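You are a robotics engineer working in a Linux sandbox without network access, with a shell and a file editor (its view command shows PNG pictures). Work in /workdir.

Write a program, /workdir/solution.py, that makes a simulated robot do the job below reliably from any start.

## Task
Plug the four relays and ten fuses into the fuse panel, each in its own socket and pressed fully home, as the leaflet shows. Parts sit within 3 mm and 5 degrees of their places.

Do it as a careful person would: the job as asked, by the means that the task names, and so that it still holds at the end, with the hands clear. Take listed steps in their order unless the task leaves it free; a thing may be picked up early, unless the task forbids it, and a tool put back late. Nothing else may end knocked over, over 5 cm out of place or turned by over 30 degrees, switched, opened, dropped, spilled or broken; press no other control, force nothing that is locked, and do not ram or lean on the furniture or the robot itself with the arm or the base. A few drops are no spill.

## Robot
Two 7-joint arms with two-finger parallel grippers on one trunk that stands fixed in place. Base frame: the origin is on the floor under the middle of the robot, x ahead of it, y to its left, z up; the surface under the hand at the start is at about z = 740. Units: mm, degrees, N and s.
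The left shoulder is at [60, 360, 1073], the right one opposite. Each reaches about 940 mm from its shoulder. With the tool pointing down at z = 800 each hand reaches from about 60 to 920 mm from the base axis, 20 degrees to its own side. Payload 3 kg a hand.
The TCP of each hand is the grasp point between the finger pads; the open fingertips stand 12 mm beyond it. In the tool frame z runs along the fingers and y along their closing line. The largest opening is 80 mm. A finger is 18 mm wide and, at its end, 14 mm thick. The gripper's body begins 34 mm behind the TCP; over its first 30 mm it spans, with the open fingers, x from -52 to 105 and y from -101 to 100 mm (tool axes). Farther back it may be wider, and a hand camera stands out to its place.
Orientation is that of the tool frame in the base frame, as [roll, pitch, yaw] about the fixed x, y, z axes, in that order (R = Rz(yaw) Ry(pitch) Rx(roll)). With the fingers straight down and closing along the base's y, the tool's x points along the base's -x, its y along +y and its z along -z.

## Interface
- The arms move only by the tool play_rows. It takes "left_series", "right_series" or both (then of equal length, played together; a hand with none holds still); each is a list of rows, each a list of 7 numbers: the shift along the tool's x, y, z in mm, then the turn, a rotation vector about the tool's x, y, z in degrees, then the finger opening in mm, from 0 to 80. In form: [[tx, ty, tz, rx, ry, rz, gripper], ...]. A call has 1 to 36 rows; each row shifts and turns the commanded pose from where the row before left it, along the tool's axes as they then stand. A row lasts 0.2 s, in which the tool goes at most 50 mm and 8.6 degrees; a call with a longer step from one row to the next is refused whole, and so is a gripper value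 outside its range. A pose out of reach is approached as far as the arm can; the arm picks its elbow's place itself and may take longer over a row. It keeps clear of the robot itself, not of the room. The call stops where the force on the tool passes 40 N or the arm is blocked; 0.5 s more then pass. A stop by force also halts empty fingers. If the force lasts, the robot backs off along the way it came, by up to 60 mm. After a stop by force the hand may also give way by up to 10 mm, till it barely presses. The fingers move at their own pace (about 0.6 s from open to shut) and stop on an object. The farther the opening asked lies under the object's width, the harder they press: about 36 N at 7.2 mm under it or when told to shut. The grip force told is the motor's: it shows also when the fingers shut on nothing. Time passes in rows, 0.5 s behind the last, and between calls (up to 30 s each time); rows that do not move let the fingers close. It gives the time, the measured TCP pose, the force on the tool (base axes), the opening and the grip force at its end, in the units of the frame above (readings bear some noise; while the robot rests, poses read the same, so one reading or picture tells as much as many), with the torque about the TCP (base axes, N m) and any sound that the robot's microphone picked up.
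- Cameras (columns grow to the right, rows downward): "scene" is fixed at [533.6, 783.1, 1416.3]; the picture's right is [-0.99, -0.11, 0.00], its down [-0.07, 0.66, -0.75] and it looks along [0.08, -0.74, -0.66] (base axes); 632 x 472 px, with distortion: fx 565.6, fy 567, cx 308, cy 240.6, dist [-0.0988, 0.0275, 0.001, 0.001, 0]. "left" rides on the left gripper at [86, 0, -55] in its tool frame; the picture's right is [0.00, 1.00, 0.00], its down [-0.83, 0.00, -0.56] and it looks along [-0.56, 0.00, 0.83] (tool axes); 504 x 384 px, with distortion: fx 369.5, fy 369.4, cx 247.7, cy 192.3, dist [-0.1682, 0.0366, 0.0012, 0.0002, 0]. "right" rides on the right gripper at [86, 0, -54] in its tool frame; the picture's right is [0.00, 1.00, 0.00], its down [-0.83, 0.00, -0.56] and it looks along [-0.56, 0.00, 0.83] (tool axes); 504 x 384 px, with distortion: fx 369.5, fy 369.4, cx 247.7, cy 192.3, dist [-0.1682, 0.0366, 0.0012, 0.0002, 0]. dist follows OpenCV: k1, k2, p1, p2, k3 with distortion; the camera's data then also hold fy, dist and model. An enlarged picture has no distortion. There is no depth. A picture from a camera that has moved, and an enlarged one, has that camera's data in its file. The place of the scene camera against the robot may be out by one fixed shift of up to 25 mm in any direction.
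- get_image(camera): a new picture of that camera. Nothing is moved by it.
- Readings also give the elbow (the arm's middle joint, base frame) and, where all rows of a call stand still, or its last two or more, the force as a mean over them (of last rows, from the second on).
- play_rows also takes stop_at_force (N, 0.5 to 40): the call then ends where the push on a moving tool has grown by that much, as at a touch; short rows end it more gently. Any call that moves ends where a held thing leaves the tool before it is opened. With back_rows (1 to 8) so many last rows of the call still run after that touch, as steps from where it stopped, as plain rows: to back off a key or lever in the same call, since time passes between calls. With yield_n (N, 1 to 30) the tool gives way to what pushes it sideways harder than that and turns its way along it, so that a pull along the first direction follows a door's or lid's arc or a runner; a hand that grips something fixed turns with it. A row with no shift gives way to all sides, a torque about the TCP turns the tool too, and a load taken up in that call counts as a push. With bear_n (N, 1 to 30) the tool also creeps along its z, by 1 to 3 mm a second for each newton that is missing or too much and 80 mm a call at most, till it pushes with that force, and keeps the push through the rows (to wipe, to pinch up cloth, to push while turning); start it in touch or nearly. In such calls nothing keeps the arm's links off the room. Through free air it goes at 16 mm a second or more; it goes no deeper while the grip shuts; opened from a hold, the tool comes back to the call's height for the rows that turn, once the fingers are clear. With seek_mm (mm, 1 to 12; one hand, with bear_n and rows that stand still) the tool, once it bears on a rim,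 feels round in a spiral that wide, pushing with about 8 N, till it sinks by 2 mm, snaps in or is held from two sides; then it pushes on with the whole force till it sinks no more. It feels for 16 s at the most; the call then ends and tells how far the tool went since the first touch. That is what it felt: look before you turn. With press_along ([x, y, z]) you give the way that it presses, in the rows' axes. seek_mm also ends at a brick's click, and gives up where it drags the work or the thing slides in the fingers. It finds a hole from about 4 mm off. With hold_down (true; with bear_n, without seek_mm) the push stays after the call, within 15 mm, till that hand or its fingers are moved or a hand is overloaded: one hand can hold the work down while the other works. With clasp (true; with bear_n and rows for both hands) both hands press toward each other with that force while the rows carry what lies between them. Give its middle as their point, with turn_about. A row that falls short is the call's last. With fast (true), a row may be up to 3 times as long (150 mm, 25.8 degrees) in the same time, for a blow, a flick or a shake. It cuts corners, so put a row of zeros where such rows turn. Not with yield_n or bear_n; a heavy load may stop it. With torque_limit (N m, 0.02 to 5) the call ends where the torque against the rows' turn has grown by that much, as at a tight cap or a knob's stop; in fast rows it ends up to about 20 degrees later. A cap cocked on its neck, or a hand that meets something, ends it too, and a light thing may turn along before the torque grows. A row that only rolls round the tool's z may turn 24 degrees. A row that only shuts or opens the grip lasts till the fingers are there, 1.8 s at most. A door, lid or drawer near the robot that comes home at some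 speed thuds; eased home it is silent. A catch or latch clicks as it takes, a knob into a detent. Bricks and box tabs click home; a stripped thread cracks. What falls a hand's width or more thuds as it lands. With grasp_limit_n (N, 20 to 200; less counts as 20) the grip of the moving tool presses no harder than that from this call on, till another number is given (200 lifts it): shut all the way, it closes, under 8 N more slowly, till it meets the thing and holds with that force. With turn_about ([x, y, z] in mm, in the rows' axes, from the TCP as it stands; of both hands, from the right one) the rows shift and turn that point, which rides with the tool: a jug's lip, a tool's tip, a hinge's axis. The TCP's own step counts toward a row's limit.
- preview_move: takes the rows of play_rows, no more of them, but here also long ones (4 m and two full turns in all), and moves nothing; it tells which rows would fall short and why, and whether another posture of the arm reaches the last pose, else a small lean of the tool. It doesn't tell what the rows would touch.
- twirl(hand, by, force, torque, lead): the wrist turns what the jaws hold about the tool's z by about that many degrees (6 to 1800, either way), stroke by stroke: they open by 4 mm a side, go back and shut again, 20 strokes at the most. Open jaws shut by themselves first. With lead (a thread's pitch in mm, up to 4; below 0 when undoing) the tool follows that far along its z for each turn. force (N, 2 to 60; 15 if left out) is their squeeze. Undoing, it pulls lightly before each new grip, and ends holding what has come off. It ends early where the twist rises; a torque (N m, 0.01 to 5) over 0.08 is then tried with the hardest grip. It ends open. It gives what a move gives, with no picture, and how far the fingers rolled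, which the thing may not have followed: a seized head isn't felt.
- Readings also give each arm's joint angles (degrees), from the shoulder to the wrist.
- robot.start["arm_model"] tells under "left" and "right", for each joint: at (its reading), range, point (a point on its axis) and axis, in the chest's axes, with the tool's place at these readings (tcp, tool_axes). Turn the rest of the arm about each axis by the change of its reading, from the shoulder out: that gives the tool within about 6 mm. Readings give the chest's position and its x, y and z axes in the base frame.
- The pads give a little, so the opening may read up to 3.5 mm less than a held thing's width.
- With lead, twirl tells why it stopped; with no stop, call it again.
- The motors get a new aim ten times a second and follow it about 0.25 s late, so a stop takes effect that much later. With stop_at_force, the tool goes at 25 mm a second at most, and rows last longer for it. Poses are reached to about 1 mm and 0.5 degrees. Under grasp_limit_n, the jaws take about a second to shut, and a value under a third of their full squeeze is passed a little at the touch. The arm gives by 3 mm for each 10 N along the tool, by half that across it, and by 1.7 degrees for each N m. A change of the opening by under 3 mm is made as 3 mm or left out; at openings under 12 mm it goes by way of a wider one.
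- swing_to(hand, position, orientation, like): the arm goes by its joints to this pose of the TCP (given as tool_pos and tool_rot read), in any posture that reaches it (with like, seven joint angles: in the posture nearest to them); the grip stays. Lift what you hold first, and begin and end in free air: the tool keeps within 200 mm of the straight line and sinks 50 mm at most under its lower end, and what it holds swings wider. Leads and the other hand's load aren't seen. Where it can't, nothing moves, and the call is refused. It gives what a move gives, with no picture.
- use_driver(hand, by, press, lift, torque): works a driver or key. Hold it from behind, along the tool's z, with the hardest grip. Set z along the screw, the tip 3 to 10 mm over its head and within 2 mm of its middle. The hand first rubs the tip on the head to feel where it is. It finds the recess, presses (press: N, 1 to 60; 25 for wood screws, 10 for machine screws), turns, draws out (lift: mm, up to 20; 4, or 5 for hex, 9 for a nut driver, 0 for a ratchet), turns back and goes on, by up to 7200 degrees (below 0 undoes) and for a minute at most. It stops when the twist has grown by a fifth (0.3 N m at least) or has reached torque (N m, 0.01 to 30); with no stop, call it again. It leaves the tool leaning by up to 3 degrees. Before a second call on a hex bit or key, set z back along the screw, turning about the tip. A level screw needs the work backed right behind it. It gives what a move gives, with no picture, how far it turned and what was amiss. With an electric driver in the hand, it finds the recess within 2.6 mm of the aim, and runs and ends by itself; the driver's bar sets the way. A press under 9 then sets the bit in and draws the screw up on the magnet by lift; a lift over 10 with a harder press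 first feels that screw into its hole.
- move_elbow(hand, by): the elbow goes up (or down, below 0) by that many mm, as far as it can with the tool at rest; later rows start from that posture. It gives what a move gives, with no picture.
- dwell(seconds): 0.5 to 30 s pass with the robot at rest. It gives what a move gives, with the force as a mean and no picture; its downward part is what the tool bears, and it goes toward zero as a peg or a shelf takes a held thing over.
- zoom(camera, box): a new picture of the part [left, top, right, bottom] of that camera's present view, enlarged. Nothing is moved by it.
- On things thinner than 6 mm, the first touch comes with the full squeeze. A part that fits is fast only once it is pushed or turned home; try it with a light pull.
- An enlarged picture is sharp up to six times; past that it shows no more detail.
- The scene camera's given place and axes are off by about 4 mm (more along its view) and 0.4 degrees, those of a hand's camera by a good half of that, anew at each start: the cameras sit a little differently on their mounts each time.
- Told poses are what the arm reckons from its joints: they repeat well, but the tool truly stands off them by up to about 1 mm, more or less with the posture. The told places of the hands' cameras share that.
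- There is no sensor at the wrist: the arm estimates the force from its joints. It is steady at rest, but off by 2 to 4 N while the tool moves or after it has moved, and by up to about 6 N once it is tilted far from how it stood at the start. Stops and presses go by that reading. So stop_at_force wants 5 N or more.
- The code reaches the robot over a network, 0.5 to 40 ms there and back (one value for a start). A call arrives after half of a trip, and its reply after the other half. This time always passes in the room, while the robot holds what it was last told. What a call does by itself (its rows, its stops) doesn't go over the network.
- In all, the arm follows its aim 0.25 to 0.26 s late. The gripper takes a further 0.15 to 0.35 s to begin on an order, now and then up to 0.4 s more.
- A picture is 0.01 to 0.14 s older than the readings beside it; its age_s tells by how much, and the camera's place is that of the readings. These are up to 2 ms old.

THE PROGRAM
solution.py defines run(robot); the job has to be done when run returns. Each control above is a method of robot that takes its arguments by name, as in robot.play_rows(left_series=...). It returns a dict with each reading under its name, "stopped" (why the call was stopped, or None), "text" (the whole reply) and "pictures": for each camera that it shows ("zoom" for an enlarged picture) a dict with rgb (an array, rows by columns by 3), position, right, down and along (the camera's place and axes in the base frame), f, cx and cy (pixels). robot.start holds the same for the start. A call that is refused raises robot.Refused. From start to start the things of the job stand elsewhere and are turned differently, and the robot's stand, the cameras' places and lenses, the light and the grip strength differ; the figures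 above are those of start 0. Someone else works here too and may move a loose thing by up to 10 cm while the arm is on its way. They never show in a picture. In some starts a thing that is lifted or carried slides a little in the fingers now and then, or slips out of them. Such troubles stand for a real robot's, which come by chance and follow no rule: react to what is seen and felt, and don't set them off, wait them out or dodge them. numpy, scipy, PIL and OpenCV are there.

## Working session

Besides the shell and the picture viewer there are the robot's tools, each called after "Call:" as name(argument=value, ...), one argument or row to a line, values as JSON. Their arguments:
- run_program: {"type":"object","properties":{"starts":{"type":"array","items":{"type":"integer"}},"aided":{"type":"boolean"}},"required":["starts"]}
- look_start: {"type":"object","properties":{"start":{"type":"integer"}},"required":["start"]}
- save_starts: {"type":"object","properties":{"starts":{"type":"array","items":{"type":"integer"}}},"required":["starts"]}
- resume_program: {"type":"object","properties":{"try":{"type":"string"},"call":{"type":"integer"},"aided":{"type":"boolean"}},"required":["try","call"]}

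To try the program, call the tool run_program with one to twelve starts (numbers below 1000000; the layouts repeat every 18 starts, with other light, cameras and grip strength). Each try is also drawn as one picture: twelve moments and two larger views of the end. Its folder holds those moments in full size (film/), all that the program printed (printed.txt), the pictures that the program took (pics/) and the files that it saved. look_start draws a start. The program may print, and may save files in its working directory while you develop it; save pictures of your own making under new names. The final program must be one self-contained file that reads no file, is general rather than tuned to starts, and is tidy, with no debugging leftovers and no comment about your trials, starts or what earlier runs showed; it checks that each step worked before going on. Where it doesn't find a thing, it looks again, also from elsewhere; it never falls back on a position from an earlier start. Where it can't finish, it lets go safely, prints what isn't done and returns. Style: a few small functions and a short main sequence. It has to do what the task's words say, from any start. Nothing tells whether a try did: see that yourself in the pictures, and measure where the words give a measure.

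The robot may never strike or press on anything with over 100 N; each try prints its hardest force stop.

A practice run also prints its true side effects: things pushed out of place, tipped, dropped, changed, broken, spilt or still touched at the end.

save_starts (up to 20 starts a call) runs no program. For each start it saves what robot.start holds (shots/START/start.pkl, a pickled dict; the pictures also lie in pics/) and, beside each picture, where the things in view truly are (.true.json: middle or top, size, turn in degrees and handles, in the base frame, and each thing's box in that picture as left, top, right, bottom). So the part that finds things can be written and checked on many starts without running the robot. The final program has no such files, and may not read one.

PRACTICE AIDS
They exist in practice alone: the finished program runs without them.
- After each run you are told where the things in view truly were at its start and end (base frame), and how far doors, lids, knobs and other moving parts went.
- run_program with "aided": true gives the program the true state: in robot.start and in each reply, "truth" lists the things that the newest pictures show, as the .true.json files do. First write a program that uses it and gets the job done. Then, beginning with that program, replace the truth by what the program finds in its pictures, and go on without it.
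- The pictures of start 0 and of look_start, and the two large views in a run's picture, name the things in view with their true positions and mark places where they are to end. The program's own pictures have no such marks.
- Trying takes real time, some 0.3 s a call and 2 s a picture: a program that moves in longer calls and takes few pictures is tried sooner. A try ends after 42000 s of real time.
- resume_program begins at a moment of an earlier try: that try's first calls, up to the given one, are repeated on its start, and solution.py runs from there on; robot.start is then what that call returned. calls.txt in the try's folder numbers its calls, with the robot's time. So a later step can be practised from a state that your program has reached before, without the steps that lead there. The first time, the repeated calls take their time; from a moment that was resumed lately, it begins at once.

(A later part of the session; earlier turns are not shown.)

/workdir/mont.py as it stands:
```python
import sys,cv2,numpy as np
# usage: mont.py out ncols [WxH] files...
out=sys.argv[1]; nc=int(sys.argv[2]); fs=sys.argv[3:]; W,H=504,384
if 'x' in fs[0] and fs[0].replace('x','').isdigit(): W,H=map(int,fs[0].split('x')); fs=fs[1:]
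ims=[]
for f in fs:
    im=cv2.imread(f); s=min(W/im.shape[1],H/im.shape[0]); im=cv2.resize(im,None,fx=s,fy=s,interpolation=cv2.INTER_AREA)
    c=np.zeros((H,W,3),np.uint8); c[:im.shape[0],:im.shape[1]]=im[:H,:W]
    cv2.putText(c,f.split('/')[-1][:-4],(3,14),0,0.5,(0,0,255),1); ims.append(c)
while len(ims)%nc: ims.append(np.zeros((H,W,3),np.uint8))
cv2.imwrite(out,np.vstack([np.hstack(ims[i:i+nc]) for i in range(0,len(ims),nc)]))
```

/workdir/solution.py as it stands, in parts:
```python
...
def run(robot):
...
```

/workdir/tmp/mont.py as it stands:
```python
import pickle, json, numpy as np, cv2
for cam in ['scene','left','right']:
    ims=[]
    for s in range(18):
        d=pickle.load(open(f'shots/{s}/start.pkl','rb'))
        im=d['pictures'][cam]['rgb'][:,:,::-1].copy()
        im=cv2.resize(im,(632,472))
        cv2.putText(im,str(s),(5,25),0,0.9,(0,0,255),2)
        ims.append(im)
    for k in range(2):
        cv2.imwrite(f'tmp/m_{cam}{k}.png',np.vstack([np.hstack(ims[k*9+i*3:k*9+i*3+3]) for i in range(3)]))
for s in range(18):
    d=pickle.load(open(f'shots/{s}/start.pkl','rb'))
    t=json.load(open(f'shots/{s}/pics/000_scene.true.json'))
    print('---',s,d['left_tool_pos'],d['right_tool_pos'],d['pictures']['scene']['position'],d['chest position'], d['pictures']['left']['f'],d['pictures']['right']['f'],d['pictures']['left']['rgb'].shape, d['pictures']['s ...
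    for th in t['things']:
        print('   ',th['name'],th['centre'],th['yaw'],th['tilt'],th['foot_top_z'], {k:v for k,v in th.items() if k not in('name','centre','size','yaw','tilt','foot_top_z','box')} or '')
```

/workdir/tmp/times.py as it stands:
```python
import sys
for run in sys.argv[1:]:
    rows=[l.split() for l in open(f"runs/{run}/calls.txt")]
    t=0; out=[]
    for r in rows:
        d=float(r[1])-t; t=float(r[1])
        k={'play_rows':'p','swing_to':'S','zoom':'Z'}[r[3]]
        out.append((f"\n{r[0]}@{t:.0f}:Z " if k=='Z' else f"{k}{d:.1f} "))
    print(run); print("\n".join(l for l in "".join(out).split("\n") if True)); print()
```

Call:
run_program(
  starts=[11024,11025,11026,11028,11029,11030,11031,11032,11033,11038],
)

```text
start 11024: the program ran to its end; ended at 1258 s after 853 calls; force stops 0; side effects: none; picture: runs/068_start11024/film.png
truly, at the start (base frame, mm): black relay middle [580.0, 471.0, 754.0], turned 147.0 degrees; green relay middle [390.0, 239.0, 754.0], turned 24.0 degrees; grey relay middle [719.0, 278.0, 754.0], turned 79.0 degrees; yellow relay middle [690.0, 479.0, 754.0], turned -63.0 degrees; blue maxi fuse middle [706.0, -67.0, 744.0], turned 175.0 degrees; orange maxi fuse middle [743.0, -167.0, 744.0], turned -8.0 degrees; green maxi fuse middle [648.0, -290.0, 744.0], turned -157.0 degrees; red maxi fuse middle [452.0, -293.0, 744.0], turned 101.0 degrees; yellow blade fuse middle [666.0, -147.0, 743.0], turned 166.0 degrees; red blade fuse middle [392.0, -83.0, 743.0], turned -104.0 degrees; green blade fuse middle [459.0, -220.0, 743.0], turned -84.0 degrees; brown blade fuse middle [459.0, -49.0, 743.0], turned 66.0 degrees; blue blade fuse middle [577.0, -291.0, 743.0], turned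 66.0 degrees; purple blade fuse middle [417.0, 50.0, 743.0], turned -146.0 degrees; fuse holder middle [585.0, -175.0, 749.0], turned -90.0 degrees; relay holder middle [585.0, 355.0, 749.0], turned -90.0 degrees
truly, at the end (base frame, mm): black relay middle [619.0, 178.0, 797.0], turned -90.0 degrees; green relay middle [619.0, 126.0, 797.0], turned -90.0 degrees; grey relay middle [619.0, 74.0, 797.0], turned -90.0 degrees; yellow relay middle [619.0, 22.0, 797.0], turned -90.0 degrees; blue maxi fuse middle [561.0, 192.0, 795.0], turned -90.0 degrees; orange maxi fuse middle [561.0, 166.0, 795.0], turned -90.0 degrees; green maxi fuse middle [561.0, 140.0, 795.0], turned -90.0 degrees; red maxi fuse middle [561.0, 114.0, 795.0], turned -90.0 degrees; yellow blade fuse middle [561.0, 82.0, 793.0], turned -90.0 degrees; red blade fuse middle [561.0, 65.0, 793.0], turned -90.0 degrees; green blade fuse middle [561.0, 49.0, 793.0], turned -90.0 degrees; brown blade fuse middle [561.0, 32.0, 793.0], turned -90.0 degrees; blue blade fuse middle [561.0, 16.0, 793.0], turned -90.0 degrees; purple blade fuse middle [561.0, -1.0, 793.0], turned -90.0 degrees; relay holder middle [585.0, 355.0, 749.0], turned -90.0 degrees
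All relays and fuses are home.

start 11025: the program ran to its end; ended at 1264 s after 842 calls; force stops 0; side effects: none; picture: runs/068_start11025/film.png
truly, at the start (base frame, mm): black relay middle [573.0, 477.0, 754.0], turned -5.0 degrees; green relay middle [705.0, 230.0, 754.0], turned -37.0 degrees; grey relay middle [428.0, 222.0, 754.0], turned 56.0 degrees; yellow relay middle [701.0, 405.0, 754.0], turned 24.0 degrees; blue maxi fuse middle [512.0, -322.0, 744.0], turned -14.0 degrees; orange maxi fuse middle [697.0, -218.0, 744.0], turned 48.0 degrees; green maxi fuse middle [417.0, -132.0, 744.0], turned 94.0 degrees; red maxi fuse middle [671.0, 154.0, 749.0], turned 0.0 degrees; yellow blade fuse middle [416.0, -43.0, 743.0], turned -13.0 degrees; red blade fuse middle [571.0, -37.0, 749.0], turned -49.0 degrees; green blade fuse middle [452.0, 110.0, 743.0], turned 48.0 degrees; brown blade fuse middle [409.0, 113.0, 743.0], turned 94.0 degrees; blue blade fuse middle [544.0, -68.0, 743.0], turned -96.0 degrees; purple blade fuse middle [635.0, -74.0, 743.0], turned 109.0 degrees; relay holder middle [585.0, 355.0, 749.0], turned -90.0 degrees; fuse holder middle [585.0, -175.0, 749.0], turned -90.0 degrees
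truly, at the end (base frame, mm): black relay middle [619.0, 178.0, 797.0], turned -90.0 degrees; green relay middle [619.0, 126.0, 797.0], turned -90.0 degrees; grey relay middle [619.0, 74.0, 797.0], turned -90.0 degrees; yellow relay middle [619.0, 22.0, 797.0], turned -90.0 degrees; blue maxi fuse middle [561.0, 192.0, 795.0], turned -90.0 degrees; orange maxi fuse middle [561.0, 166.0, 795.0], turned -90.0 degrees; green maxi fuse middle [561.0, 140.0, 795.0], turned -90.0 degrees; red maxi fuse middle [561.0, 114.0, 795.0], turned -90.0 degrees; yellow blade fuse middle [561.0, 82.0, 793.0], turned -90.0 degrees; red blade fuse middle [561.0, 65.0, 793.0], turned -90.0 degrees; green blade fuse middle [561.0, 49.0, 793.0], turned -90.0 degrees; brown blade fuse middle [561.0, 32.0, 793.0], turned -90.0 degrees; blue blade fuse middle [561.0, 16.0, 793.0], turned -90.0 degrees; purple blade fuse middle [561.0, -1.0, 793.0], turned 90.0 degrees; relay holder middle [585.0, 355.0, 749.0], turned -90.0 degrees
All relays and fuses are home.

start 11026: the program ran to its end; ended at 1467 s after 931 calls; force stops 0; side effects: none; picture: runs/068_start11026/film.png
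truly, at the start (base frame, mm): black relay middle [602.0, 49.0, 760.0], turned 179.0 degrees; green relay middle [819.0, 100.0, 754.0], turned 95.0 degrees; grey relay middle [803.0, 167.0, 754.0], turned 18.0 degrees; yellow relay middle [741.0, 363.0, 754.0], turned 45.0 degrees; blue maxi fuse middle [841.0, -252.0, 744.0], turned -134.0 degrees; orange maxi fuse middle [703.0, -475.0, 744.0], turned 176.0 degrees; green maxi fuse middle [770.0, -46.0, 750.0], turned -3.0 degrees; red maxi fuse middle [477.0, -201.0, 744.0], turned -69.0 degrees; yellow blade fuse middle [490.0, -126.0, 743.0], turned -15.0 degrees; red blade fuse middle [571.0, -343.0, 743.0], turned 42.0 degrees; green blade fuse middle [510.0, -70.0, 743.0], turned 112.0 degrees; brown blade fuse middle [548.0, -142.0, 743.0], turned 103.0 degrees; blue blade fuse middle [595.0, -39.0, 752.0], turned 76.0 degrees; purple blade fuse middle [818.0, -392.0, 743.0], turned -119.0 degrees; relay holder middle [685.0, 255.0, 749.0], turned -90.0 degrees; fuse holder middle [685.0, -275.0, 749.0], turned -90.0 degrees
truly, at the end (base frame, mm): black relay middle [719.0, 78.0, 797.0], turned -90.0 degrees; green relay middle [719.0, 26.0, 797.0], turned -90.0 degrees; grey relay middle [719.0, -26.0, 797.0], turned -90.0 degrees; yellow relay middle [719.0, -78.0, 797.0], turned -90.0 degrees; blue maxi fuse middle [661.0, 92.0, 795.0], turned -90.0 degrees; orange maxi fuse middle [661.0, 66.0, 795.0], turned -90.0 degrees; green maxi fuse middle [661.0, 40.0, 795.0], turned -90.0 degrees; red maxi fuse middle [661.0, 14.0, 795.0], turned -90.0 degrees; yellow blade fuse middle [661.0, -18.0, 793.0], turned -90.0 degrees; red blade fuse middle [661.0, -35.0, 793.0], turned -90.0 degrees;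 green blade fuse middle [661.0, -51.0, 793.0], turned -90.0 degrees; brown blade fuse middle [661.0, -68.0, 793.0], turned -90.0 degrees; blue blade fuse middle [661.0, -84.0, 793.0], turned 90.0 degrees; purple blade fuse middle [661.0, -101.0, 793.0], turned -90.0 degrees
blue maxi fuse: it is not where it was; trying again
All relays and fuses are home.

start 11028: the program ran to its end; ended at 1272 s after 841 calls; force stops 0; side effects: none; picture: runs/068_start11028/film.png
truly, at the start (base frame, mm): black relay middle [488.0, 289.0, 754.0], turned -84.0 degrees; green relay middle [496.0, 34.0, 758.0], turned 180.0 degrees; grey relay middle [695.0, 233.0, 754.0], turned -25.0 degrees; yellow relay middle [493.0, 398.0, 754.0], turned -128.0 degrees; blue maxi fuse middle [344.0, -94.0, 744.0], turned -70.0 degrees; orange maxi fuse middle [707.0, -94.0, 744.0], turned -84.0 degrees; green maxi fuse middle [468.0, -141.0, 744.0], turned -23.0 degrees; red maxi fuse middle [735.0, -225.0, 744.0], turned 114.0 degrees; yellow blade fuse middle [459.0, -227.0, 743.0], turned 118.0 degrees; red blade fuse middle [688.0, -374.0, 743.0], turned 176.0 degrees; green blade fuse middle [765.0, -292.0, 743.0], turned 17.0 degrees; brown blade fuse middle [511.0, -74.0, 749.0], turned -179.0 degrees; blue blade fuse middle [443.0, 28.0, 743.0], turned 137.0 degrees; purple blade fuse middle [694.0, 96.0, 743.0], turned 173.0 degrees; fuse holder middle [585.0, -225.0, 749.0], turned -90.0 degrees; relay holder middle [585.0, 305.0, 749.0], turned -90.0 degrees
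truly, at the end (base frame, mm): black relay middle [619.0, 127.0, 797.0], turned -90.0 degrees; green relay middle [619.0, 75.0, 798.0], turned -90.0 degrees; grey relay middle [619.0, 23.0, 798.0], turned -90.0 degrees; yellow relay middle [619.0, -28.0, 797.0], turned -90.0 degrees; blue maxi fuse middle [561.0, 142.0, 795.0], turned -90.0 degrees; orange maxi fuse middle [561.0, 116.0, 795.0], turned -90.0 degrees; green maxi fuse middle [561.0, 90.0, 795.0], turned -90.0 degrees; red maxi fuse middle [561.0, 64.0, 795.0], turned -90.0 degrees; yellow blade fuse middle [561.0, 32.0, 793.0], turned -90.0 degrees; red blade fuse middle [561.0, 15.0, 793.0], turned -90.0 degrees; green blade fuse middle [561.0, -1.0, 793.0], turned -90.0 degrees; brown blade fuse middle [561.0, -18.0, 793.0], turned -90.0 degrees; blue blade fuse middle [561.0, -34.0, 793.0], turned -90.0 degrees; purple blade fuse middle [561.0, -51.0, 793.0], turned -90.0 degrees; relay holder middle [585.0, 305.0, 749.0], turned -90.0 degrees; fuse holder middle [585.0, -225.0, 749.0], turned -90.0 degrees
All relays and fuses are home.

start 11029: the program ran to its end; ended at 1353 s after 911 calls; force stops 0; side effects: none; picture: runs/068_start11029/film.png
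truly, at the start (base frame, mm): black relay middle [558.0, 131.0, 754.0], turned 115.0 degrees; green relay middle [920.0, 212.0, 754.0], turned 93.0 degrees; grey relay middle [528.0, 22.0, 754.0], turned -107.0 degrees; yellow relay middle [846.0, 143.0, 754.0], turned 139.0 degrees; blue maxi fuse middle [612.0, -214.0, 744.0], turned -37.0 degrees; orange maxi fuse middle [789.0, -460.0, 744.0], turned -14.0 degrees; green maxi fuse middle [617.0, -418.0, 744.0], turned 23.0 degrees; red maxi fuse middle [839.0, -277.0, 744.0], turned -90.0 degrees; yellow blade fuse middle [607.0, -58.0, 743.0], turned 179.0 degrees; red blade fuse middle [611.0, -131.0, 743.0], turned 14.0 degrees; brown blade fuse middle [583.0, -4.0, 743.0], turned 117.0 degrees; blue blade fuse middle [850.0, -363.0, 743.0], turned -154.0 degrees; purple blade fuse middle [529.0, -245.0, 743.0], turned -12.0 degrees; fuse holder middle [735.0, -325.0, 749.0], turned -90.0 degrees
truly, at the end (base frame, mm): black relay middle [769.0, 28.0, 797.0], turned -90.0 degrees; green relay middle [769.0, -24.0, 797.0], turned -90.0 degrees; grey relay middle [769.0, -76.0, 797.0], turned -90.0 degrees; yellow relay middle [769.0, -128.0, 797.0], turned -90.0 degrees; blue maxi fuse middle [711.0, 42.0, 795.0], turned -90.0 degrees; orange maxi fuse middle [711.0, 16.0, 795.0], turned -90.0 degrees; green maxi fuse middle [711.0, -10.0, 795.0], turned -90.0 degrees; red maxi fuse middle [711.0, -36.0, 795.0], turned -90.0 degrees; yellow blade fuse middle [711.0, -68.0, 793.0], turned -90.0 degrees; red blade fuse middle [711.0, -85.0, 793.0], turned -90.0 degrees; green blade fuse middle [711.0, -101.0, 793.0], turned -90.0 degrees; brown blade fuse middle [711.0, -118.0, 793.0], turned -90.0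 degrees; blue blade fuse middle [711.0, -134.0, 793.0], turned -90.0 degrees; purple blade fuse middle [711.0, -151.0, 793.0], turned -90.0 degrees
All relays and fuses are home.

start 11030: the program ran to its end; ended at 1488 s after 973 calls; force stops 0; side effects: none; picture: runs/068_start11030/film.png
truly, at the start (base frame, mm): black relay middle [442.0, 333.0, 754.0], turned -118.0 degrees; green relay middle [538.0, 454.0, 754.0], turned -101.0 degrees; grey relay middle [790.0, 329.0, 754.0], turned 101.0 degrees; yellow relay middle [755.0, 568.0, 754.0], turned 104.0 degrees; blue maxi fuse middle [779.0, 83.0, 748.0], turned 0.0 degrees; orange maxi fuse middle [767.0, 44.0, 750.0], turned 0.0 degrees; green maxi fuse middle [757.0, -5.0, 746.0], turned -76.0 degrees; red maxi fuse middle [809.0, 242.0, 744.0], turned 171.0 degrees; yellow blade fuse middle [682.0, -292.0, 743.0], turned -53.0 degrees; red blade fuse middle [516.0, -75.0, 743.0], turned -50.0 degrees; green blade fuse middle [829.0, -30.0, 743.0], turned -54.0 degrees; brown blade fuse middle [732.0, -244.0, 743.0], turned 95.0 degrees; blue blade fuse middle [560.0, -165.0, 743.0], turned -92.0 degrees; purple blade fuse middle [667.0, 16.0, 749.0], turned -92.0 degrees; fuse holder middle [685.0, -125.0, 749.0], turned -90.0 degrees; relay holder middle [685.0, 405.0, 749.0], turned -90.0 degrees
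truly, at the end (base frame, mm): black relay middle [719.0, 228.0, 797.0], turned -90.0 degrees; green relay middle [719.0, 176.0, 797.0], turned -90.0 degrees; grey relay middle [719.0, 124.0, 797.0], turned -90.0 degrees; yellow relay middle [719.0, 72.0, 797.0], turned -90.0 degrees; blue maxi fuse middle [661.0, 242.0, 795.0], turned 90.0 degrees; orange maxi fuse middle [661.0, 216.0, 795.0], turned 90.0 degrees; green maxi fuse middle [661.0, 190.0, 795.0], turned -90.0 degrees; red maxi fuse middle [661.0, 164.0, 795.0], turned -90.0 degrees; yellow blade fuse middle [661.0, 132.0, 793.0], turned -90.0 degrees; red blade fuse middle [661.0, 115.0, 793.0], turned -90.0 degrees; green blade fuse middle [661.0, 99.0, 793.0], turned -90.0 degrees; brown blade fuse middle [661.0, 82.0, 793.0], turned -90.0 degrees; blue blade fuse middle [661.0, 66.0, 793.0], turned -90.0 degrees; purple blade fuse middle [661.0, 49.0, 793.0], turned -90.0 degrees; relay holder middle [685.0, 405.0, 749.0], turned -90.0 degrees
All relays and fuses are home.

start 11031: the program ran to its end; ended at 1749 s after 1075 calls; force stops 0; side effects: none; picture: runs/068_start11031/film.png
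truly, at the start (base frame, mm): black relay middle [531.0, 356.0, 754.0], turned -16.0 degrees; green relay middle [544.0, 122.0, 754.0], turned 120.0 degrees; grey relay middle [583.0, 196.0, 754.0], turned -75.0 degrees; yellow relay middle [843.0, 323.0, 754.0], turned -105.0 degrees; blue maxi fuse middle [530.0, -191.0, 744.0], turned 1.0 degrees; orange maxi fuse middle [528.0, 27.0, 744.0], turned 75.0 degrees; green maxi fuse middle [564.0, -297.0, 744.0], turned -12.0 degrees; red maxi fuse middle [860.0, -264.0, 744.0], turned 44.0 degrees; yellow blade fuse middle [797.0, -231.0, 743.0], turned 79.0 degrees; red blade fuse middle [610.0, 86.0, 749.0], turned 178.0 degrees; green blade fuse middle [794.0, -99.0, 743.0], turned -96.0 degrees; brown blade fuse middle [638.0, -389.0, 743.0], turned 169.0 degrees; blue blade fuse middle [494.0, -31.0, 743.0], turned 151.0 degrees; purple blade fuse middle [560.0, -77.0, 743.0], turned 76.0 degrees; relay holder middle [685.0, 255.0, 749.0], turned -90.0 degrees; fuse holder middle [685.0, -275.0, 749.0], turned -90.0 degrees
truly, at the end (base frame, mm): black relay middle [719.0, 78.0, 797.0], turned -90.0 degrees; green relay middle [719.0, 26.0, 797.0], turned -90.0 degrees; grey relay middle [719.0, -26.0, 797.0], turned -90.0 degrees; yellow relay middle [719.0, -78.0, 797.0], turned -90.0 degrees; blue maxi fuse middle [661.0, 92.0, 795.0], turned -90.0 degrees; orange maxi fuse middle [661.0, 66.0, 795.0], turned -90.0 degrees; green maxi fuse middle [661.0, 40.0, 795.0], turned -90.0 degrees; red maxi fuse middle [661.0, 14.0, 795.0], turned -90.0 degrees; yellow blade fuse middle [661.0, -18.0, 793.0], turned -90.0 degrees; red blade fuse middle [661.0, -35.0, 793.0], turned -90.0 degrees; green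 blade fuse middle [661.0, -51.0, 793.0], turned -90.0 degrees; brown blade fuse middle [661.0, -68.0, 793.0], turned -90.0 degrees; blue blade fuse middle [661.0, -84.0, 793.0], turned -90.0 degrees; purple blade fuse middle [661.0, -101.0, 793.0], turned -90.0 degrees
black relay: it is not well between the fingers; trying again
green relay: stopped (left hand): the held thing left the tool; the commanded pose is now the measured one; trying again
blue maxi fuse: its pins do not find their slots; trying again
green blade fuse: it is not well between the fingers; trying again
purple blade fuse: stopped (left hand): the held thing left the tool; the commanded pose is now the measured one; trying again
All relays and fuses are home.

start 11032: the program ran to its end; ended at 1499 s after 972 calls; force stops 1, the hardest at 40 N; side effects: none; picture: runs/068_start11032/film.png
truly, at the start (base frame, mm): black relay middle [448.0, 57.0, 754.0], turned 150.0 degrees; green relay middle [466.0, 122.0, 754.0], turned 154.0 degrees; grey relay middle [710.0, 84.0, 754.0], turned -10.0 degrees; yellow relay middle [601.0, 389.0, 754.0], turned 41.0 degrees; blue maxi fuse middle [376.0, -170.0, 744.0], turned 38.0 degrees; orange maxi fuse middle [694.0, -194.0, 744.0], turned -94.0 degrees; green maxi fuse middle [729.0, -125.0, 744.0], turned 178.0 degrees; red maxi fuse middle [529.0, -135.0, 750.0], turned -76.0 degrees; yellow blade fuse middle [651.0, -141.0, 749.0], turned -80.0 degrees; red blade fuse middle [805.0, -281.0, 743.0], turned -11.0 degrees; green blade fuse middle [557.0, -423.0, 743.0], turned -85.0 degrees; brown blade fuse middle [399.0, -111.0, 743.0], turned 138.0 degrees; blue blade fuse middle [724.0, -358.0, 743.0],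 turned 163.0 degrees; purple blade fuse middle [617.0, -180.0, 743.0], turned 134.0 degrees; relay holder middle [585.0, 255.0, 749.0], turned -90.0 degrees; fuse holder middle [585.0, -275.0, 749.0], turned -90.0 degrees
truly, at the end (base frame, mm): black relay middle [619.0, 78.0, 797.0], turned -90.0 degrees; green relay middle [619.0, 26.0, 797.0], turned -90.0 degrees; grey relay middle [619.0, -26.0, 797.0], turned -90.0 degrees; yellow relay middle [619.0, -78.0, 797.0], turned -90.0 degrees; blue maxi fuse middle [561.0, 92.0, 795.0], turned 90.0 degrees; orange maxi fuse middle [561.0, 66.0, 795.0], turned -90.0 degrees; green maxi fuse middle [561.0, 40.0, 795.0], turned -90.0 degrees; red maxi fuse middle [561.0, 14.0, 795.0], turned -90.0 degrees; yellow blade fuse middle [561.0, -18.0, 793.0], turned -90.0 degrees; red blade fuse middle [561.0, -35.0, 793.0], turned -90.0 degrees; green blade fuse middle [561.0, -51.0, 793.0], turned -90.0 degrees; brown blade fuse middle [561.0, -68.0, 793.0], turned -90.0 degrees; blue blade fuse middle [561.0, -84.0, 793.0], turned -90.0 degrees; purple blade fuse middle [561.0, -101.0, 793.0], turned 90.0 degrees; fuse holder middle [585.0, -275.0, 749.0], turned -90.0 degrees; relay holder middle [585.0, 255.0, 749.0], turned -90.0 degrees
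blue maxi fuse: it is not well between the fingers; trying again
purple blade fuse: it is not where it was; trying again
All relays and fuses are home.

start 11033: the program ran to its end; ended at 1419 s after 964 calls; force stops 0; side effects: none; picture: runs/068_start11033/film.png
truly, at the start (base frame, mm): black relay middle [836.0, 336.0, 754.0], turned -68.0 degrees; green relay middle [589.0, 319.0, 754.0], turned 46.0 degrees; grey relay middle [476.0, 266.0, 754.0], turned 105.0 degrees; yellow relay middle [553.0, 116.0, 754.0], turned -91.0 degrees; blue maxi fuse middle [547.0, 6.0, 744.0], turned 120.0 degrees; orange maxi fuse middle [846.0, -119.0, 744.0], turned 56.0 degrees; green maxi fuse middle [780.0, -255.0, 744.0], turned -2.0 degrees; red maxi fuse middle [820.0, -49.0, 744.0], turned -79.0 degrees; yellow blade fuse middle [574.0, -165.0, 743.0], turned 123.0 degrees; red blade fuse middle [775.0, -141.0, 743.0], turned -168.0 degrees; green blade fuse middle [791.0, -96.0, 743.0], turned -71.0 degrees; brown blade fuse middle [817.0, 246.0, 743.0], turned 139.0 degrees; blue blade fuse middle [725.0, -326.0, 743.0], turned 43.0 degrees; purple blade fuse middle [653.0, 13.0, 749.0], turned -103.0 degrees; fuse holder middle [685.0, -125.0, 749.0], turned -90.0 degrees; relay holder middle [685.0, 405.0, 749.0], turned -90.0 degrees
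truly, at the end (base frame, mm): black relay middle [719.0, 228.0, 797.0], turned -90.0 degrees; green relay middle [719.0, 176.0, 797.0], turned -90.0 degrees; grey relay middle [719.0, 124.0, 797.0], turned -90.0 degrees; yellow relay middle [719.0, 72.0, 797.0], turned -90.0 degrees; blue maxi fuse middle [661.0, 242.0, 795.0], turned 90.0 degrees; orange maxi fuse middle [661.0, 216.0, 795.0], turned -90.0 degrees; green maxi fuse middle [661.0, 190.0, 795.0], turned -90.0 degrees; red maxi fuse middle [661.0, 164.0, 795.0], turned -90.0 degrees; yellow blade fuse middle [661.0, 132.0, 793.0], turned -90.0 degrees; red blade fuse middle [661.0, 115.0, 793.0], turned -90.0 degrees; green blade fuse middle [661.0, 99.0, 793.0], turned -90.0 degrees; brown blade fuse middle [661.0, 82.0, 793.0], turned -90.0 degrees; blue blade fuse middle [661.0, 66.0, 793.0], turned -90.0 degrees; purple blade fuse middle [661.0, 49.0, 793.0], turned -90.0 degrees; relay holder middle [685.0, 405.0, 749.0], turned -90.0 degrees
All relays and fuses are home.

start 11038: the program ran to its end; ended at 1448 s after 955 calls; force stops 0; side effects: none; picture: runs/068_start11038/film.png
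truly, at the start (base frame, mm): black relay middle [630.0, 205.0, 758.0], turned 90.0 degrees; green relay middle [779.0, 105.0, 757.0], turned 0.0 degrees; grey relay middle [774.0, 265.0, 754.0], turned -11.0 degrees; yellow relay middle [895.0, 253.0, 754.0], turned 150.0 degrees; blue maxi fuse middle [486.0, -215.0, 744.0], turned 49.0 degrees; orange maxi fuse middle [520.0, -115.0, 744.0], turned 162.0 degrees; green maxi fuse middle [765.0, -279.0, 744.0], turned -3.0 degrees; red maxi fuse middle [822.0, -166.0, 744.0], turned -73.0 degrees; yellow blade fuse middle [848.0, -324.0, 743.0], turned -124.0 degrees; red blade fuse middle [510.0, -56.0, 743.0], turned 73.0 degrees; green blade fuse middle [569.0, -57.0, 743.0], turned -129.0 degrees; brown blade fuse middle [803.0, -112.0, 743.0], turned -68.0 degrees; purple blade fuse middle [601.0, 97.0, 747.0], turned 180.0 degrees; relay holder middle [685.0, 305.0, 749.0], turned -90.0 degrees; fuse holder middle [685.0, -225.0, 749.0], turned -90.0 degrees
truly, at the end (base frame, mm): black relay middle [719.0, 128.0, 797.0], turned -90.0 degrees; green relay middle [719.0, 75.0, 797.0], turned -90.0 degrees; grey relay middle [719.0, 24.0, 797.0], turned -90.0 degrees; yellow relay middle [719.0, -29.0, 798.0], turned -90.0 degrees; blue maxi fuse middle [661.0, 142.0, 795.0], turned -90.0 degrees; orange maxi fuse middle [661.0, 116.0, 795.0], turned -90.0 degrees; green maxi fuse middle [661.0, 90.0, 795.0], turned -90.0 degrees; red maxi fuse middle [661.0, 64.0, 795.0], turned -90.0 degrees; yellow blade fuse middle [661.0, 32.0, 793.0], turned -90.0 degrees; red blade fuse middle [661.0, 15.0, 793.0], turned -90.0 degrees; green blade fuse middle [661.0, -1.0, 793.0], turned -90.0 degrees; brown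 blade fuse middle [661.0, -18.0, 793.0], turned -90.0 degrees; blue blade fuse middle [661.0, -34.0, 793.0], turned -90.0 degrees; purple blade fuse middle [661.0, -51.0, 793.0], turned -90.0 degrees; relay holder middle [685.0, 305.0, 749.0], turned -90.0 degrees
All relays and fuses are home.
```

```bash
cd /workdir && cmp solution.py tmp/final_v9.py && cmp solution.py runs/068_start11038/solution.py && echo "solution.py is the file that was tried"; grep -n -i -E "start[0-9]|trial|debug|pickle|open\(" solution.py; python - <<'EOF'
import glob, subprocess, shutil
out = []
for d in sorted(glob.glob("runs/068_*")):
    f = sorted(glob.glob(d + "/pics/*_zoom.png"), key=lambda f: int(f.split("/")[-1].split("_")[0]))[-1]
    out.append(f"tmp/e{d[-5:]}.png"); shutil.copy(f, out[-1])
subprocess.run(["python", "mont.py", "tmp/v.png", "4", "500x380"] + out)
EOF
python tmp/times.py 068_start11032 | cut -c1-170 | grep -E " p" | cut -c1-120 | head -70
```

```text
solution.py is the file that was tried
3@4:Z S2.8 p1.3 p2.7 p1.4 S1.6 
24@33:Z S2.8 S2.4 p1.4 p3.0 p1.4 S1.6 
126@301:Z S8.7 S2.2 p2.4 
130@314:Z p3.0 p0.9 p1.1 p1.3 S1.2 S4.2 p1.7 p2.1 p1.1 p1.2 S3.3 
142@335:Z S4.9 S1.1 S3.7 p1.1 
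147@346:Z p2.9 p1.1 p1.3 p1.3 S1.3 S2.2 S2.3 S0.9 p1.6 p1.8 
158@363:Z p1.5 p0.8 p0.7 p0.7 p0.7 p0.7 p0.7 p0.7 p0.7 p0.8 p0.7 p0.7 p0.7 p0.7 p0.7 p0.7 p0.7 p0.7 p0.7 p1.6 p1.1 p1.1 
184@386:Z p3.1 p1.1 p0.9 p1.3 S1.2 S3.8 p1.7 p1.7 p1.7 p1.1 S2.3 
196@406:Z S4.7 S4.1 S1.0 p1.2 
201@418:Z p2.9 p1.1 p0.9 p1.3 S1.5 S2.3 S2.3 S0.9 p1.5 p2.0 
212@434:Z p1.7 p0.7 p0.7 p0.7 p0.7 p0.7 p0.7 p0.8 p0.7 p0.7 p0.7 p0.7 p0.7 p0.7 p0.8 p0.7 p0.7 p0.7 p1.3 p1.1 p1.1 S3.4 
237@459:Z p3.0 p1.2 p1.1 p1.3 S1.4 S2.4 S1.1 p1.8 p1.9 p1.4 p1.1 S3.6 
250@480:Z S5.9 S1.1 p1.2 
254@488:Z p2.8 p0.9 p1.1 p1.4 S1.3 S2.3 S2.3 S0.9 p1.5 p2.0 
265@505:Z p1.6 p0.7 p0.7 p0.7 p0.8 p0.7 p0.7 p0.7 p0.7 p0.7 p0.7 p0.7 p0.8 p0.7 p0.7 p0.7 p0.7 p0.7 p1.3 p1.1 p1.2 S4.5 
290@530:Z p3.0 p1.1 p1.1 p1.3 S1.2 S2.5 S1.7 p1.7 p2.3 p1.1 p1.1 S2.1 
303@550:Z S7.0 S3.9 S1.0 p1.3 
308@563:Z p2.9 p1.1 p1.1 p1.5 S1.4 S2.3 S2.3 S1.2 p1.5 p1.8 
319@580:Z p1.7 p0.7 p0.7 p0.7 p0.7 p0.7 p0.8 p0.7 p0.7 p0.7 p0.7 p0.7 p0.7 p0.7 p0.7 p0.8 p0.7 p1.3 p1.1 p1.1 S2.9 
341@600:Z S5.4 S1.8 S1.7 p1.2 
346@610:Z p3.1 p1.8 p1.3 p0.7 p1.1 S2.5 S2.4 S2.6 
365@664:Z S20.4 S2.5 S1.6 p1.8 
370@691:Z p3.1 p1.5 p1.1 p1.3 S1.2 S2.3 p1.7 p1.8 p0.9 p1.1 S3.1 S3.3 S1.0 p1.2 
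385@715:Z p2.9 p1.7 p1.1 p1.3 S1.4 S2.3 S2.2 S1.0 p1.5 p1.8 
396@732:Z p1.5 p0.7 p0.8 p0.7 p0.7 p0.7 p0.7 p0.7 p0.7 p0.8 p0.7 p0.7 p0.7 p0.7 p0.7 p0.7 p0.8 p1.3 p1.1 p1.1 S4.3 S3.1 
420@758:Z p3.1 p1.3 p0.7 p1.1 p1.3 S1.7 S2.1 p1.7 p1.9 p1.4 p1.1 S2.8 S3.8 S1.1 p1.2 
436@784:Z p3.1 p1.3 p0.7 p1.1 p1.4 S1.3 S2.4 S2.3 S1.0 p1.5 p1.9 
448@802:Z p1.7 p0.7 p0.7 p0.7 p0.8 p0.7 p0.7 p0.7 p0.7 p0.7 p0.7 p0.8 p0.7 p0.7 p0.7 p0.7 p0.7 p0.7 p1.3 p1.1 p1.2 S1.8 
473@825:Z p3.1 p1.3 p0.7 p0.9 p1.3 S1.6 S4.6 p1.8 p1.7 p1.1 p1.1 S2.2 S3.8 S1.0 p1.2 
489@852:Z p2.9 p1.3 p0.7 p1.3 p1.3 S1.3 S2.3 S2.3 S1.1 p1.5 p2.0 
501@870:Z p1.7 p0.7 p0.7 p0.8 p0.7 p0.7 p0.7 p0.7 p0.7 p0.7 p0.8 p0.7 p0.7 p0.7 p0.7 p0.7 p0.7 p1.3 p1.1 p1.2 S2.1 S1.9 
525@892:Z p3.1 p1.3 p0.7 p1.4 p1.3 S1.2 S1.9 p2.4 p2.1 p1.1 p1.1 S2.7 S3.5 S1.0 p0.7 
541@918:Z p3.0 p1.3 p0.7 p1.1 p1.3 S1.4 S2.3 S2.3 S1.0 p1.5 p1.8 
553@936:Z p1.6 p0.7 p0.8 p0.7 p0.7 p0.7 p0.7 p0.7 p0.7 p0.8 p0.7 p0.7 p0.7 p0.7 p0.7 p0.7 p0.8 p1.3 p1.1 p1.1 S2.6 
575@955:Z S3.4 p0.9 
578@959:Z p2.9 p1.6 p1.1 p1.3 S1.5 S1.1 p1.7 p2.0 p1.3 p1.1 S2.0 S3.7 p1.2 
592@982:Z p2.9 p1.3 p0.7 p1.1 p1.3 S1.4 S2.3 S2.3 S1.0 p1.5 p1.7 
604@999:Z p1.6 p0.7 p0.7 p0.7 p0.8 p0.7 p0.7 p0.7 p0.7 p0.7 p0.7 p0.8 p0.7 p0.7 p1.3 p1.3 p1.1 p1.1 p1.0 p2.3 p0.7 p0.7 
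640@1036:Z p3.1 p1.3 p0.7 p1.2 p1.3 S1.6 S1.9 S1.4 p1.7 p1.9 p1.4 p1.1 S1.8 S3.6 p1.2 
656@1061:Z p2.9 p1.3 p0.8 p1.1 p1.3 S1.5 S2.3 S2.5 S0.9 p1.5 p1.8 
668@1079:Z p1.8 p0.7 p0.7 p0.7 p0.8 p0.7 p0.7 p0.7 p0.7 p0.7 p0.7 p0.8 p0.7 p0.7 p1.3 p0.9 p1.1 p1.3 p0.9 p2.4 p0.7 p0.7
703@1115:Z p3.0 p1.4 p0.7 p1.1 p1.3 S1.1 S1.6 p1.8 p1.8 p1.1 p1.1 S2.1 S3.9 p1.1 
718@1138:Z p3.0 p1.3 p0.8 p1.1 p1.3 S1.4 S2.3 S2.3 S1.0 p1.5 p1.6 
730@1156:Z p1.8 p0.7 p0.8 p0.7 p0.7 p0.7 p0.7 p0.7 p0.7 p0.8 p0.7 p0.7 p0.7 p0.7 p1.3 p1.3 p1.1 p1.1 p0.9 p2.4 p0.7 p0.7
765@1190:Z p3.1 p1.6 p1.1 p1.3 S3.8 p1.8 p1.7 p1.1 p1.2 S2.2 S3.6 p1.1 
778@1214:Z p3.1 p1.8 p1.2 p1.3 S1.3 S2.4 S2.3 S1.0 p1.5 p1.8 
789@1232:Z p1.8 p0.7 p0.7 p0.7 p0.7 p0.8 p0.7 p0.7 p0.7 p0.7 p0.7 p0.7 p0.8 p1.1 p1.1 p1.1 p1.1 p0.9 p2.3 p0.7 p0.7 p0.7
823@1266:Z p3.0 p1.3 p0.8 p0.9 p1.3 S4.7 S1.0 p1.7 p1.7 p1.5 p1.1 S2.2 S3.9 p0.9 
838@1292:Z p2.9 p1.5 p0.9 p1.3 S1.4 S2.3 S2.4 S1.0 p1.5 p1.8 
849@1309:Z p1.7 p0.7 p0.7 p0.7 p0.7 p0.7 p0.8 p0.7 p0.7 p0.7 p0.7 p0.7 p0.7 p1.4 p1.4 p1.1 p1.1 p1.1 p2.3 p0.7 p0.7 p0.7
884@1347:Z p3.1 p1.3 p0.7 p1.1 p1.3 S1.4 S4.3 p1.7 p1.6 p1.1 p1.2 S2.3 S3.4 p1.1 
899@1373:Z p1.2 S4.1 
912@1419:Z S5.7 p0.7 
915@1426:Z p3.1 p1.3 p0.7 p1.1 p1.3 S2.7 p1.8 p1.9 p1.2 p1.1 S2.3 S3.6 p1.3 
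929@1449:Z p3.1 p1.7 p1.1 p1.3 S4.5 S1.0 p1.5 p1.8 
938@1465:Z p1.8 p0.7 p0.7 p0.7 p0.7 p0.8 p0.7 p0.7 p0.7 p0.7 p0.7 p0.7 p0.7 p1.3 p1.1 p1.2 p1.1 p1.0 p2.4 p0.7 p0.7 p0.7
```

View /workdir/tmp/v.png

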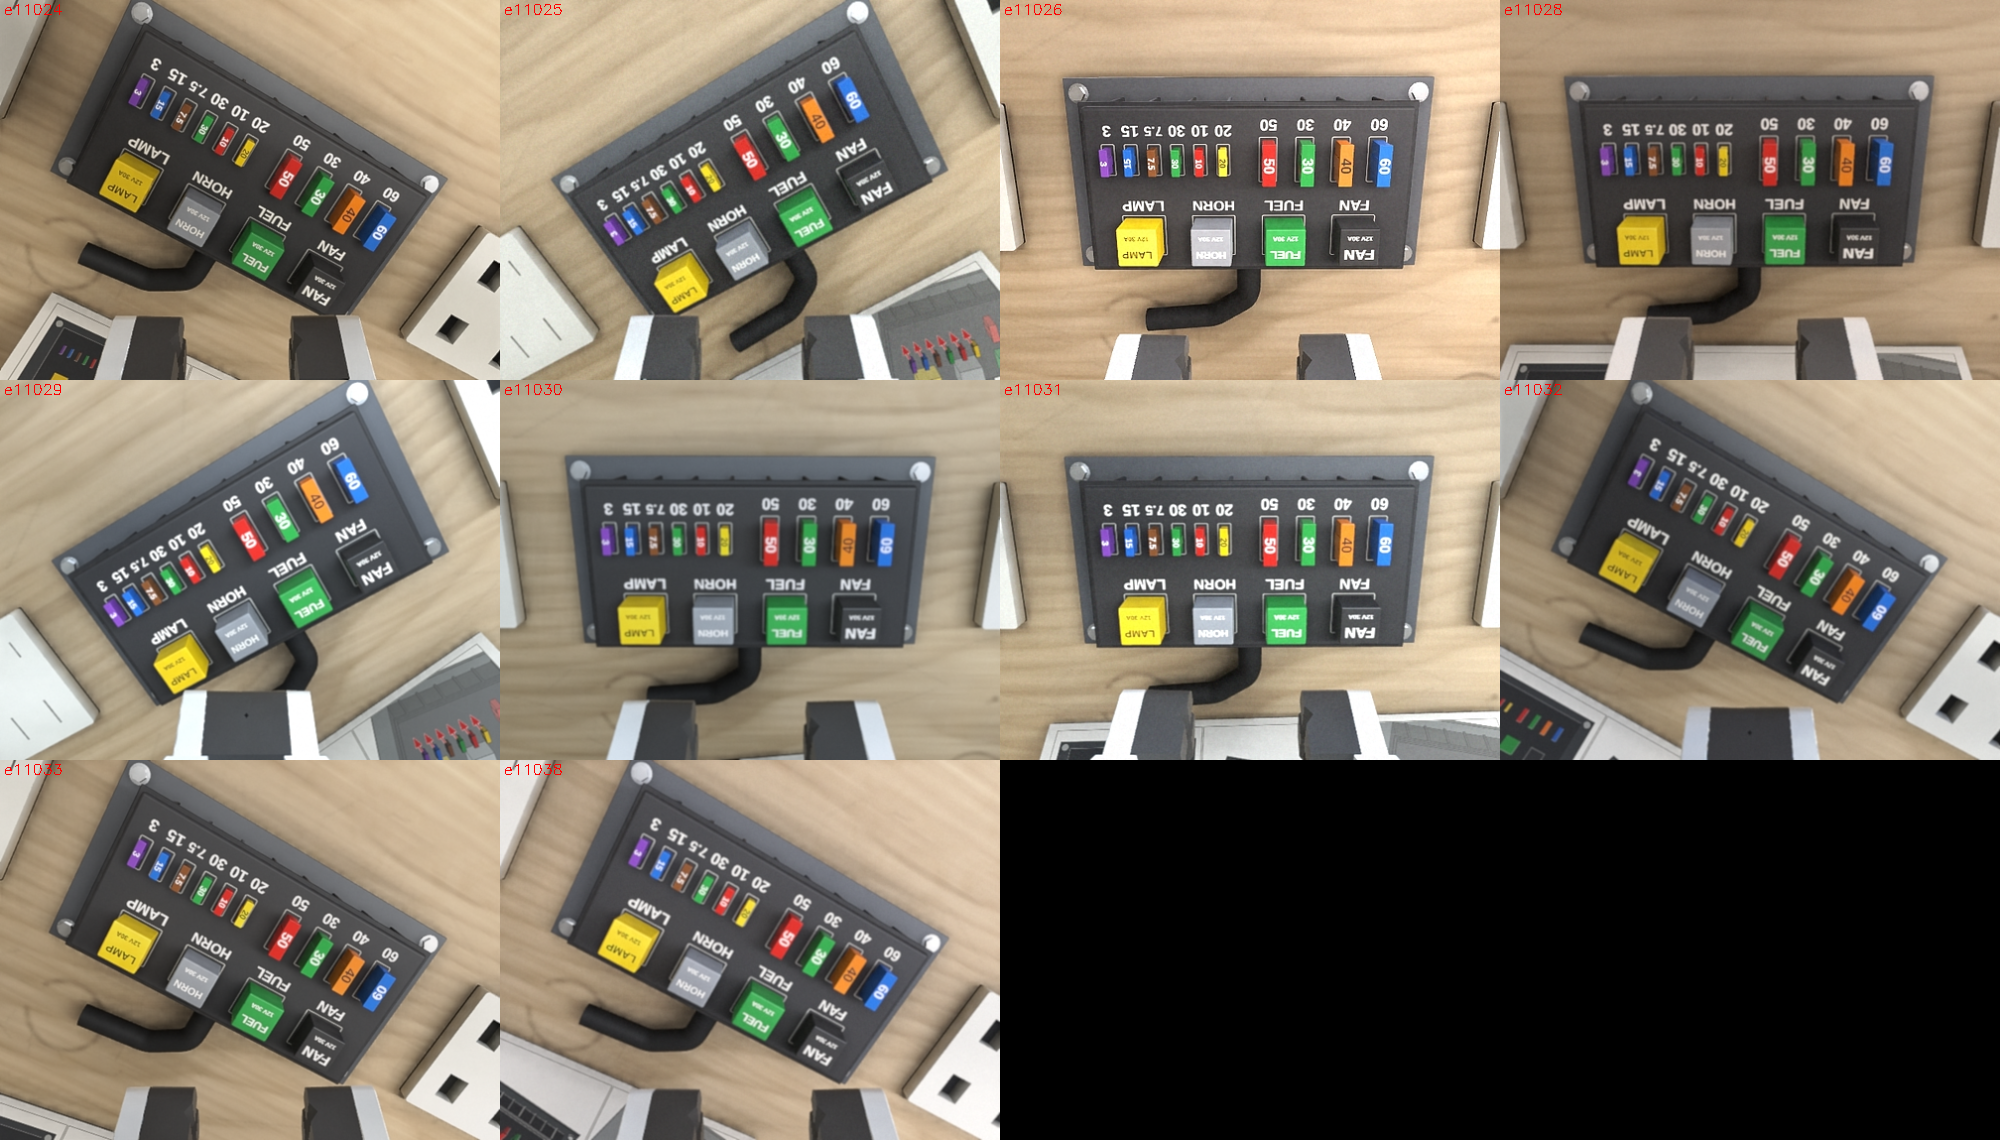

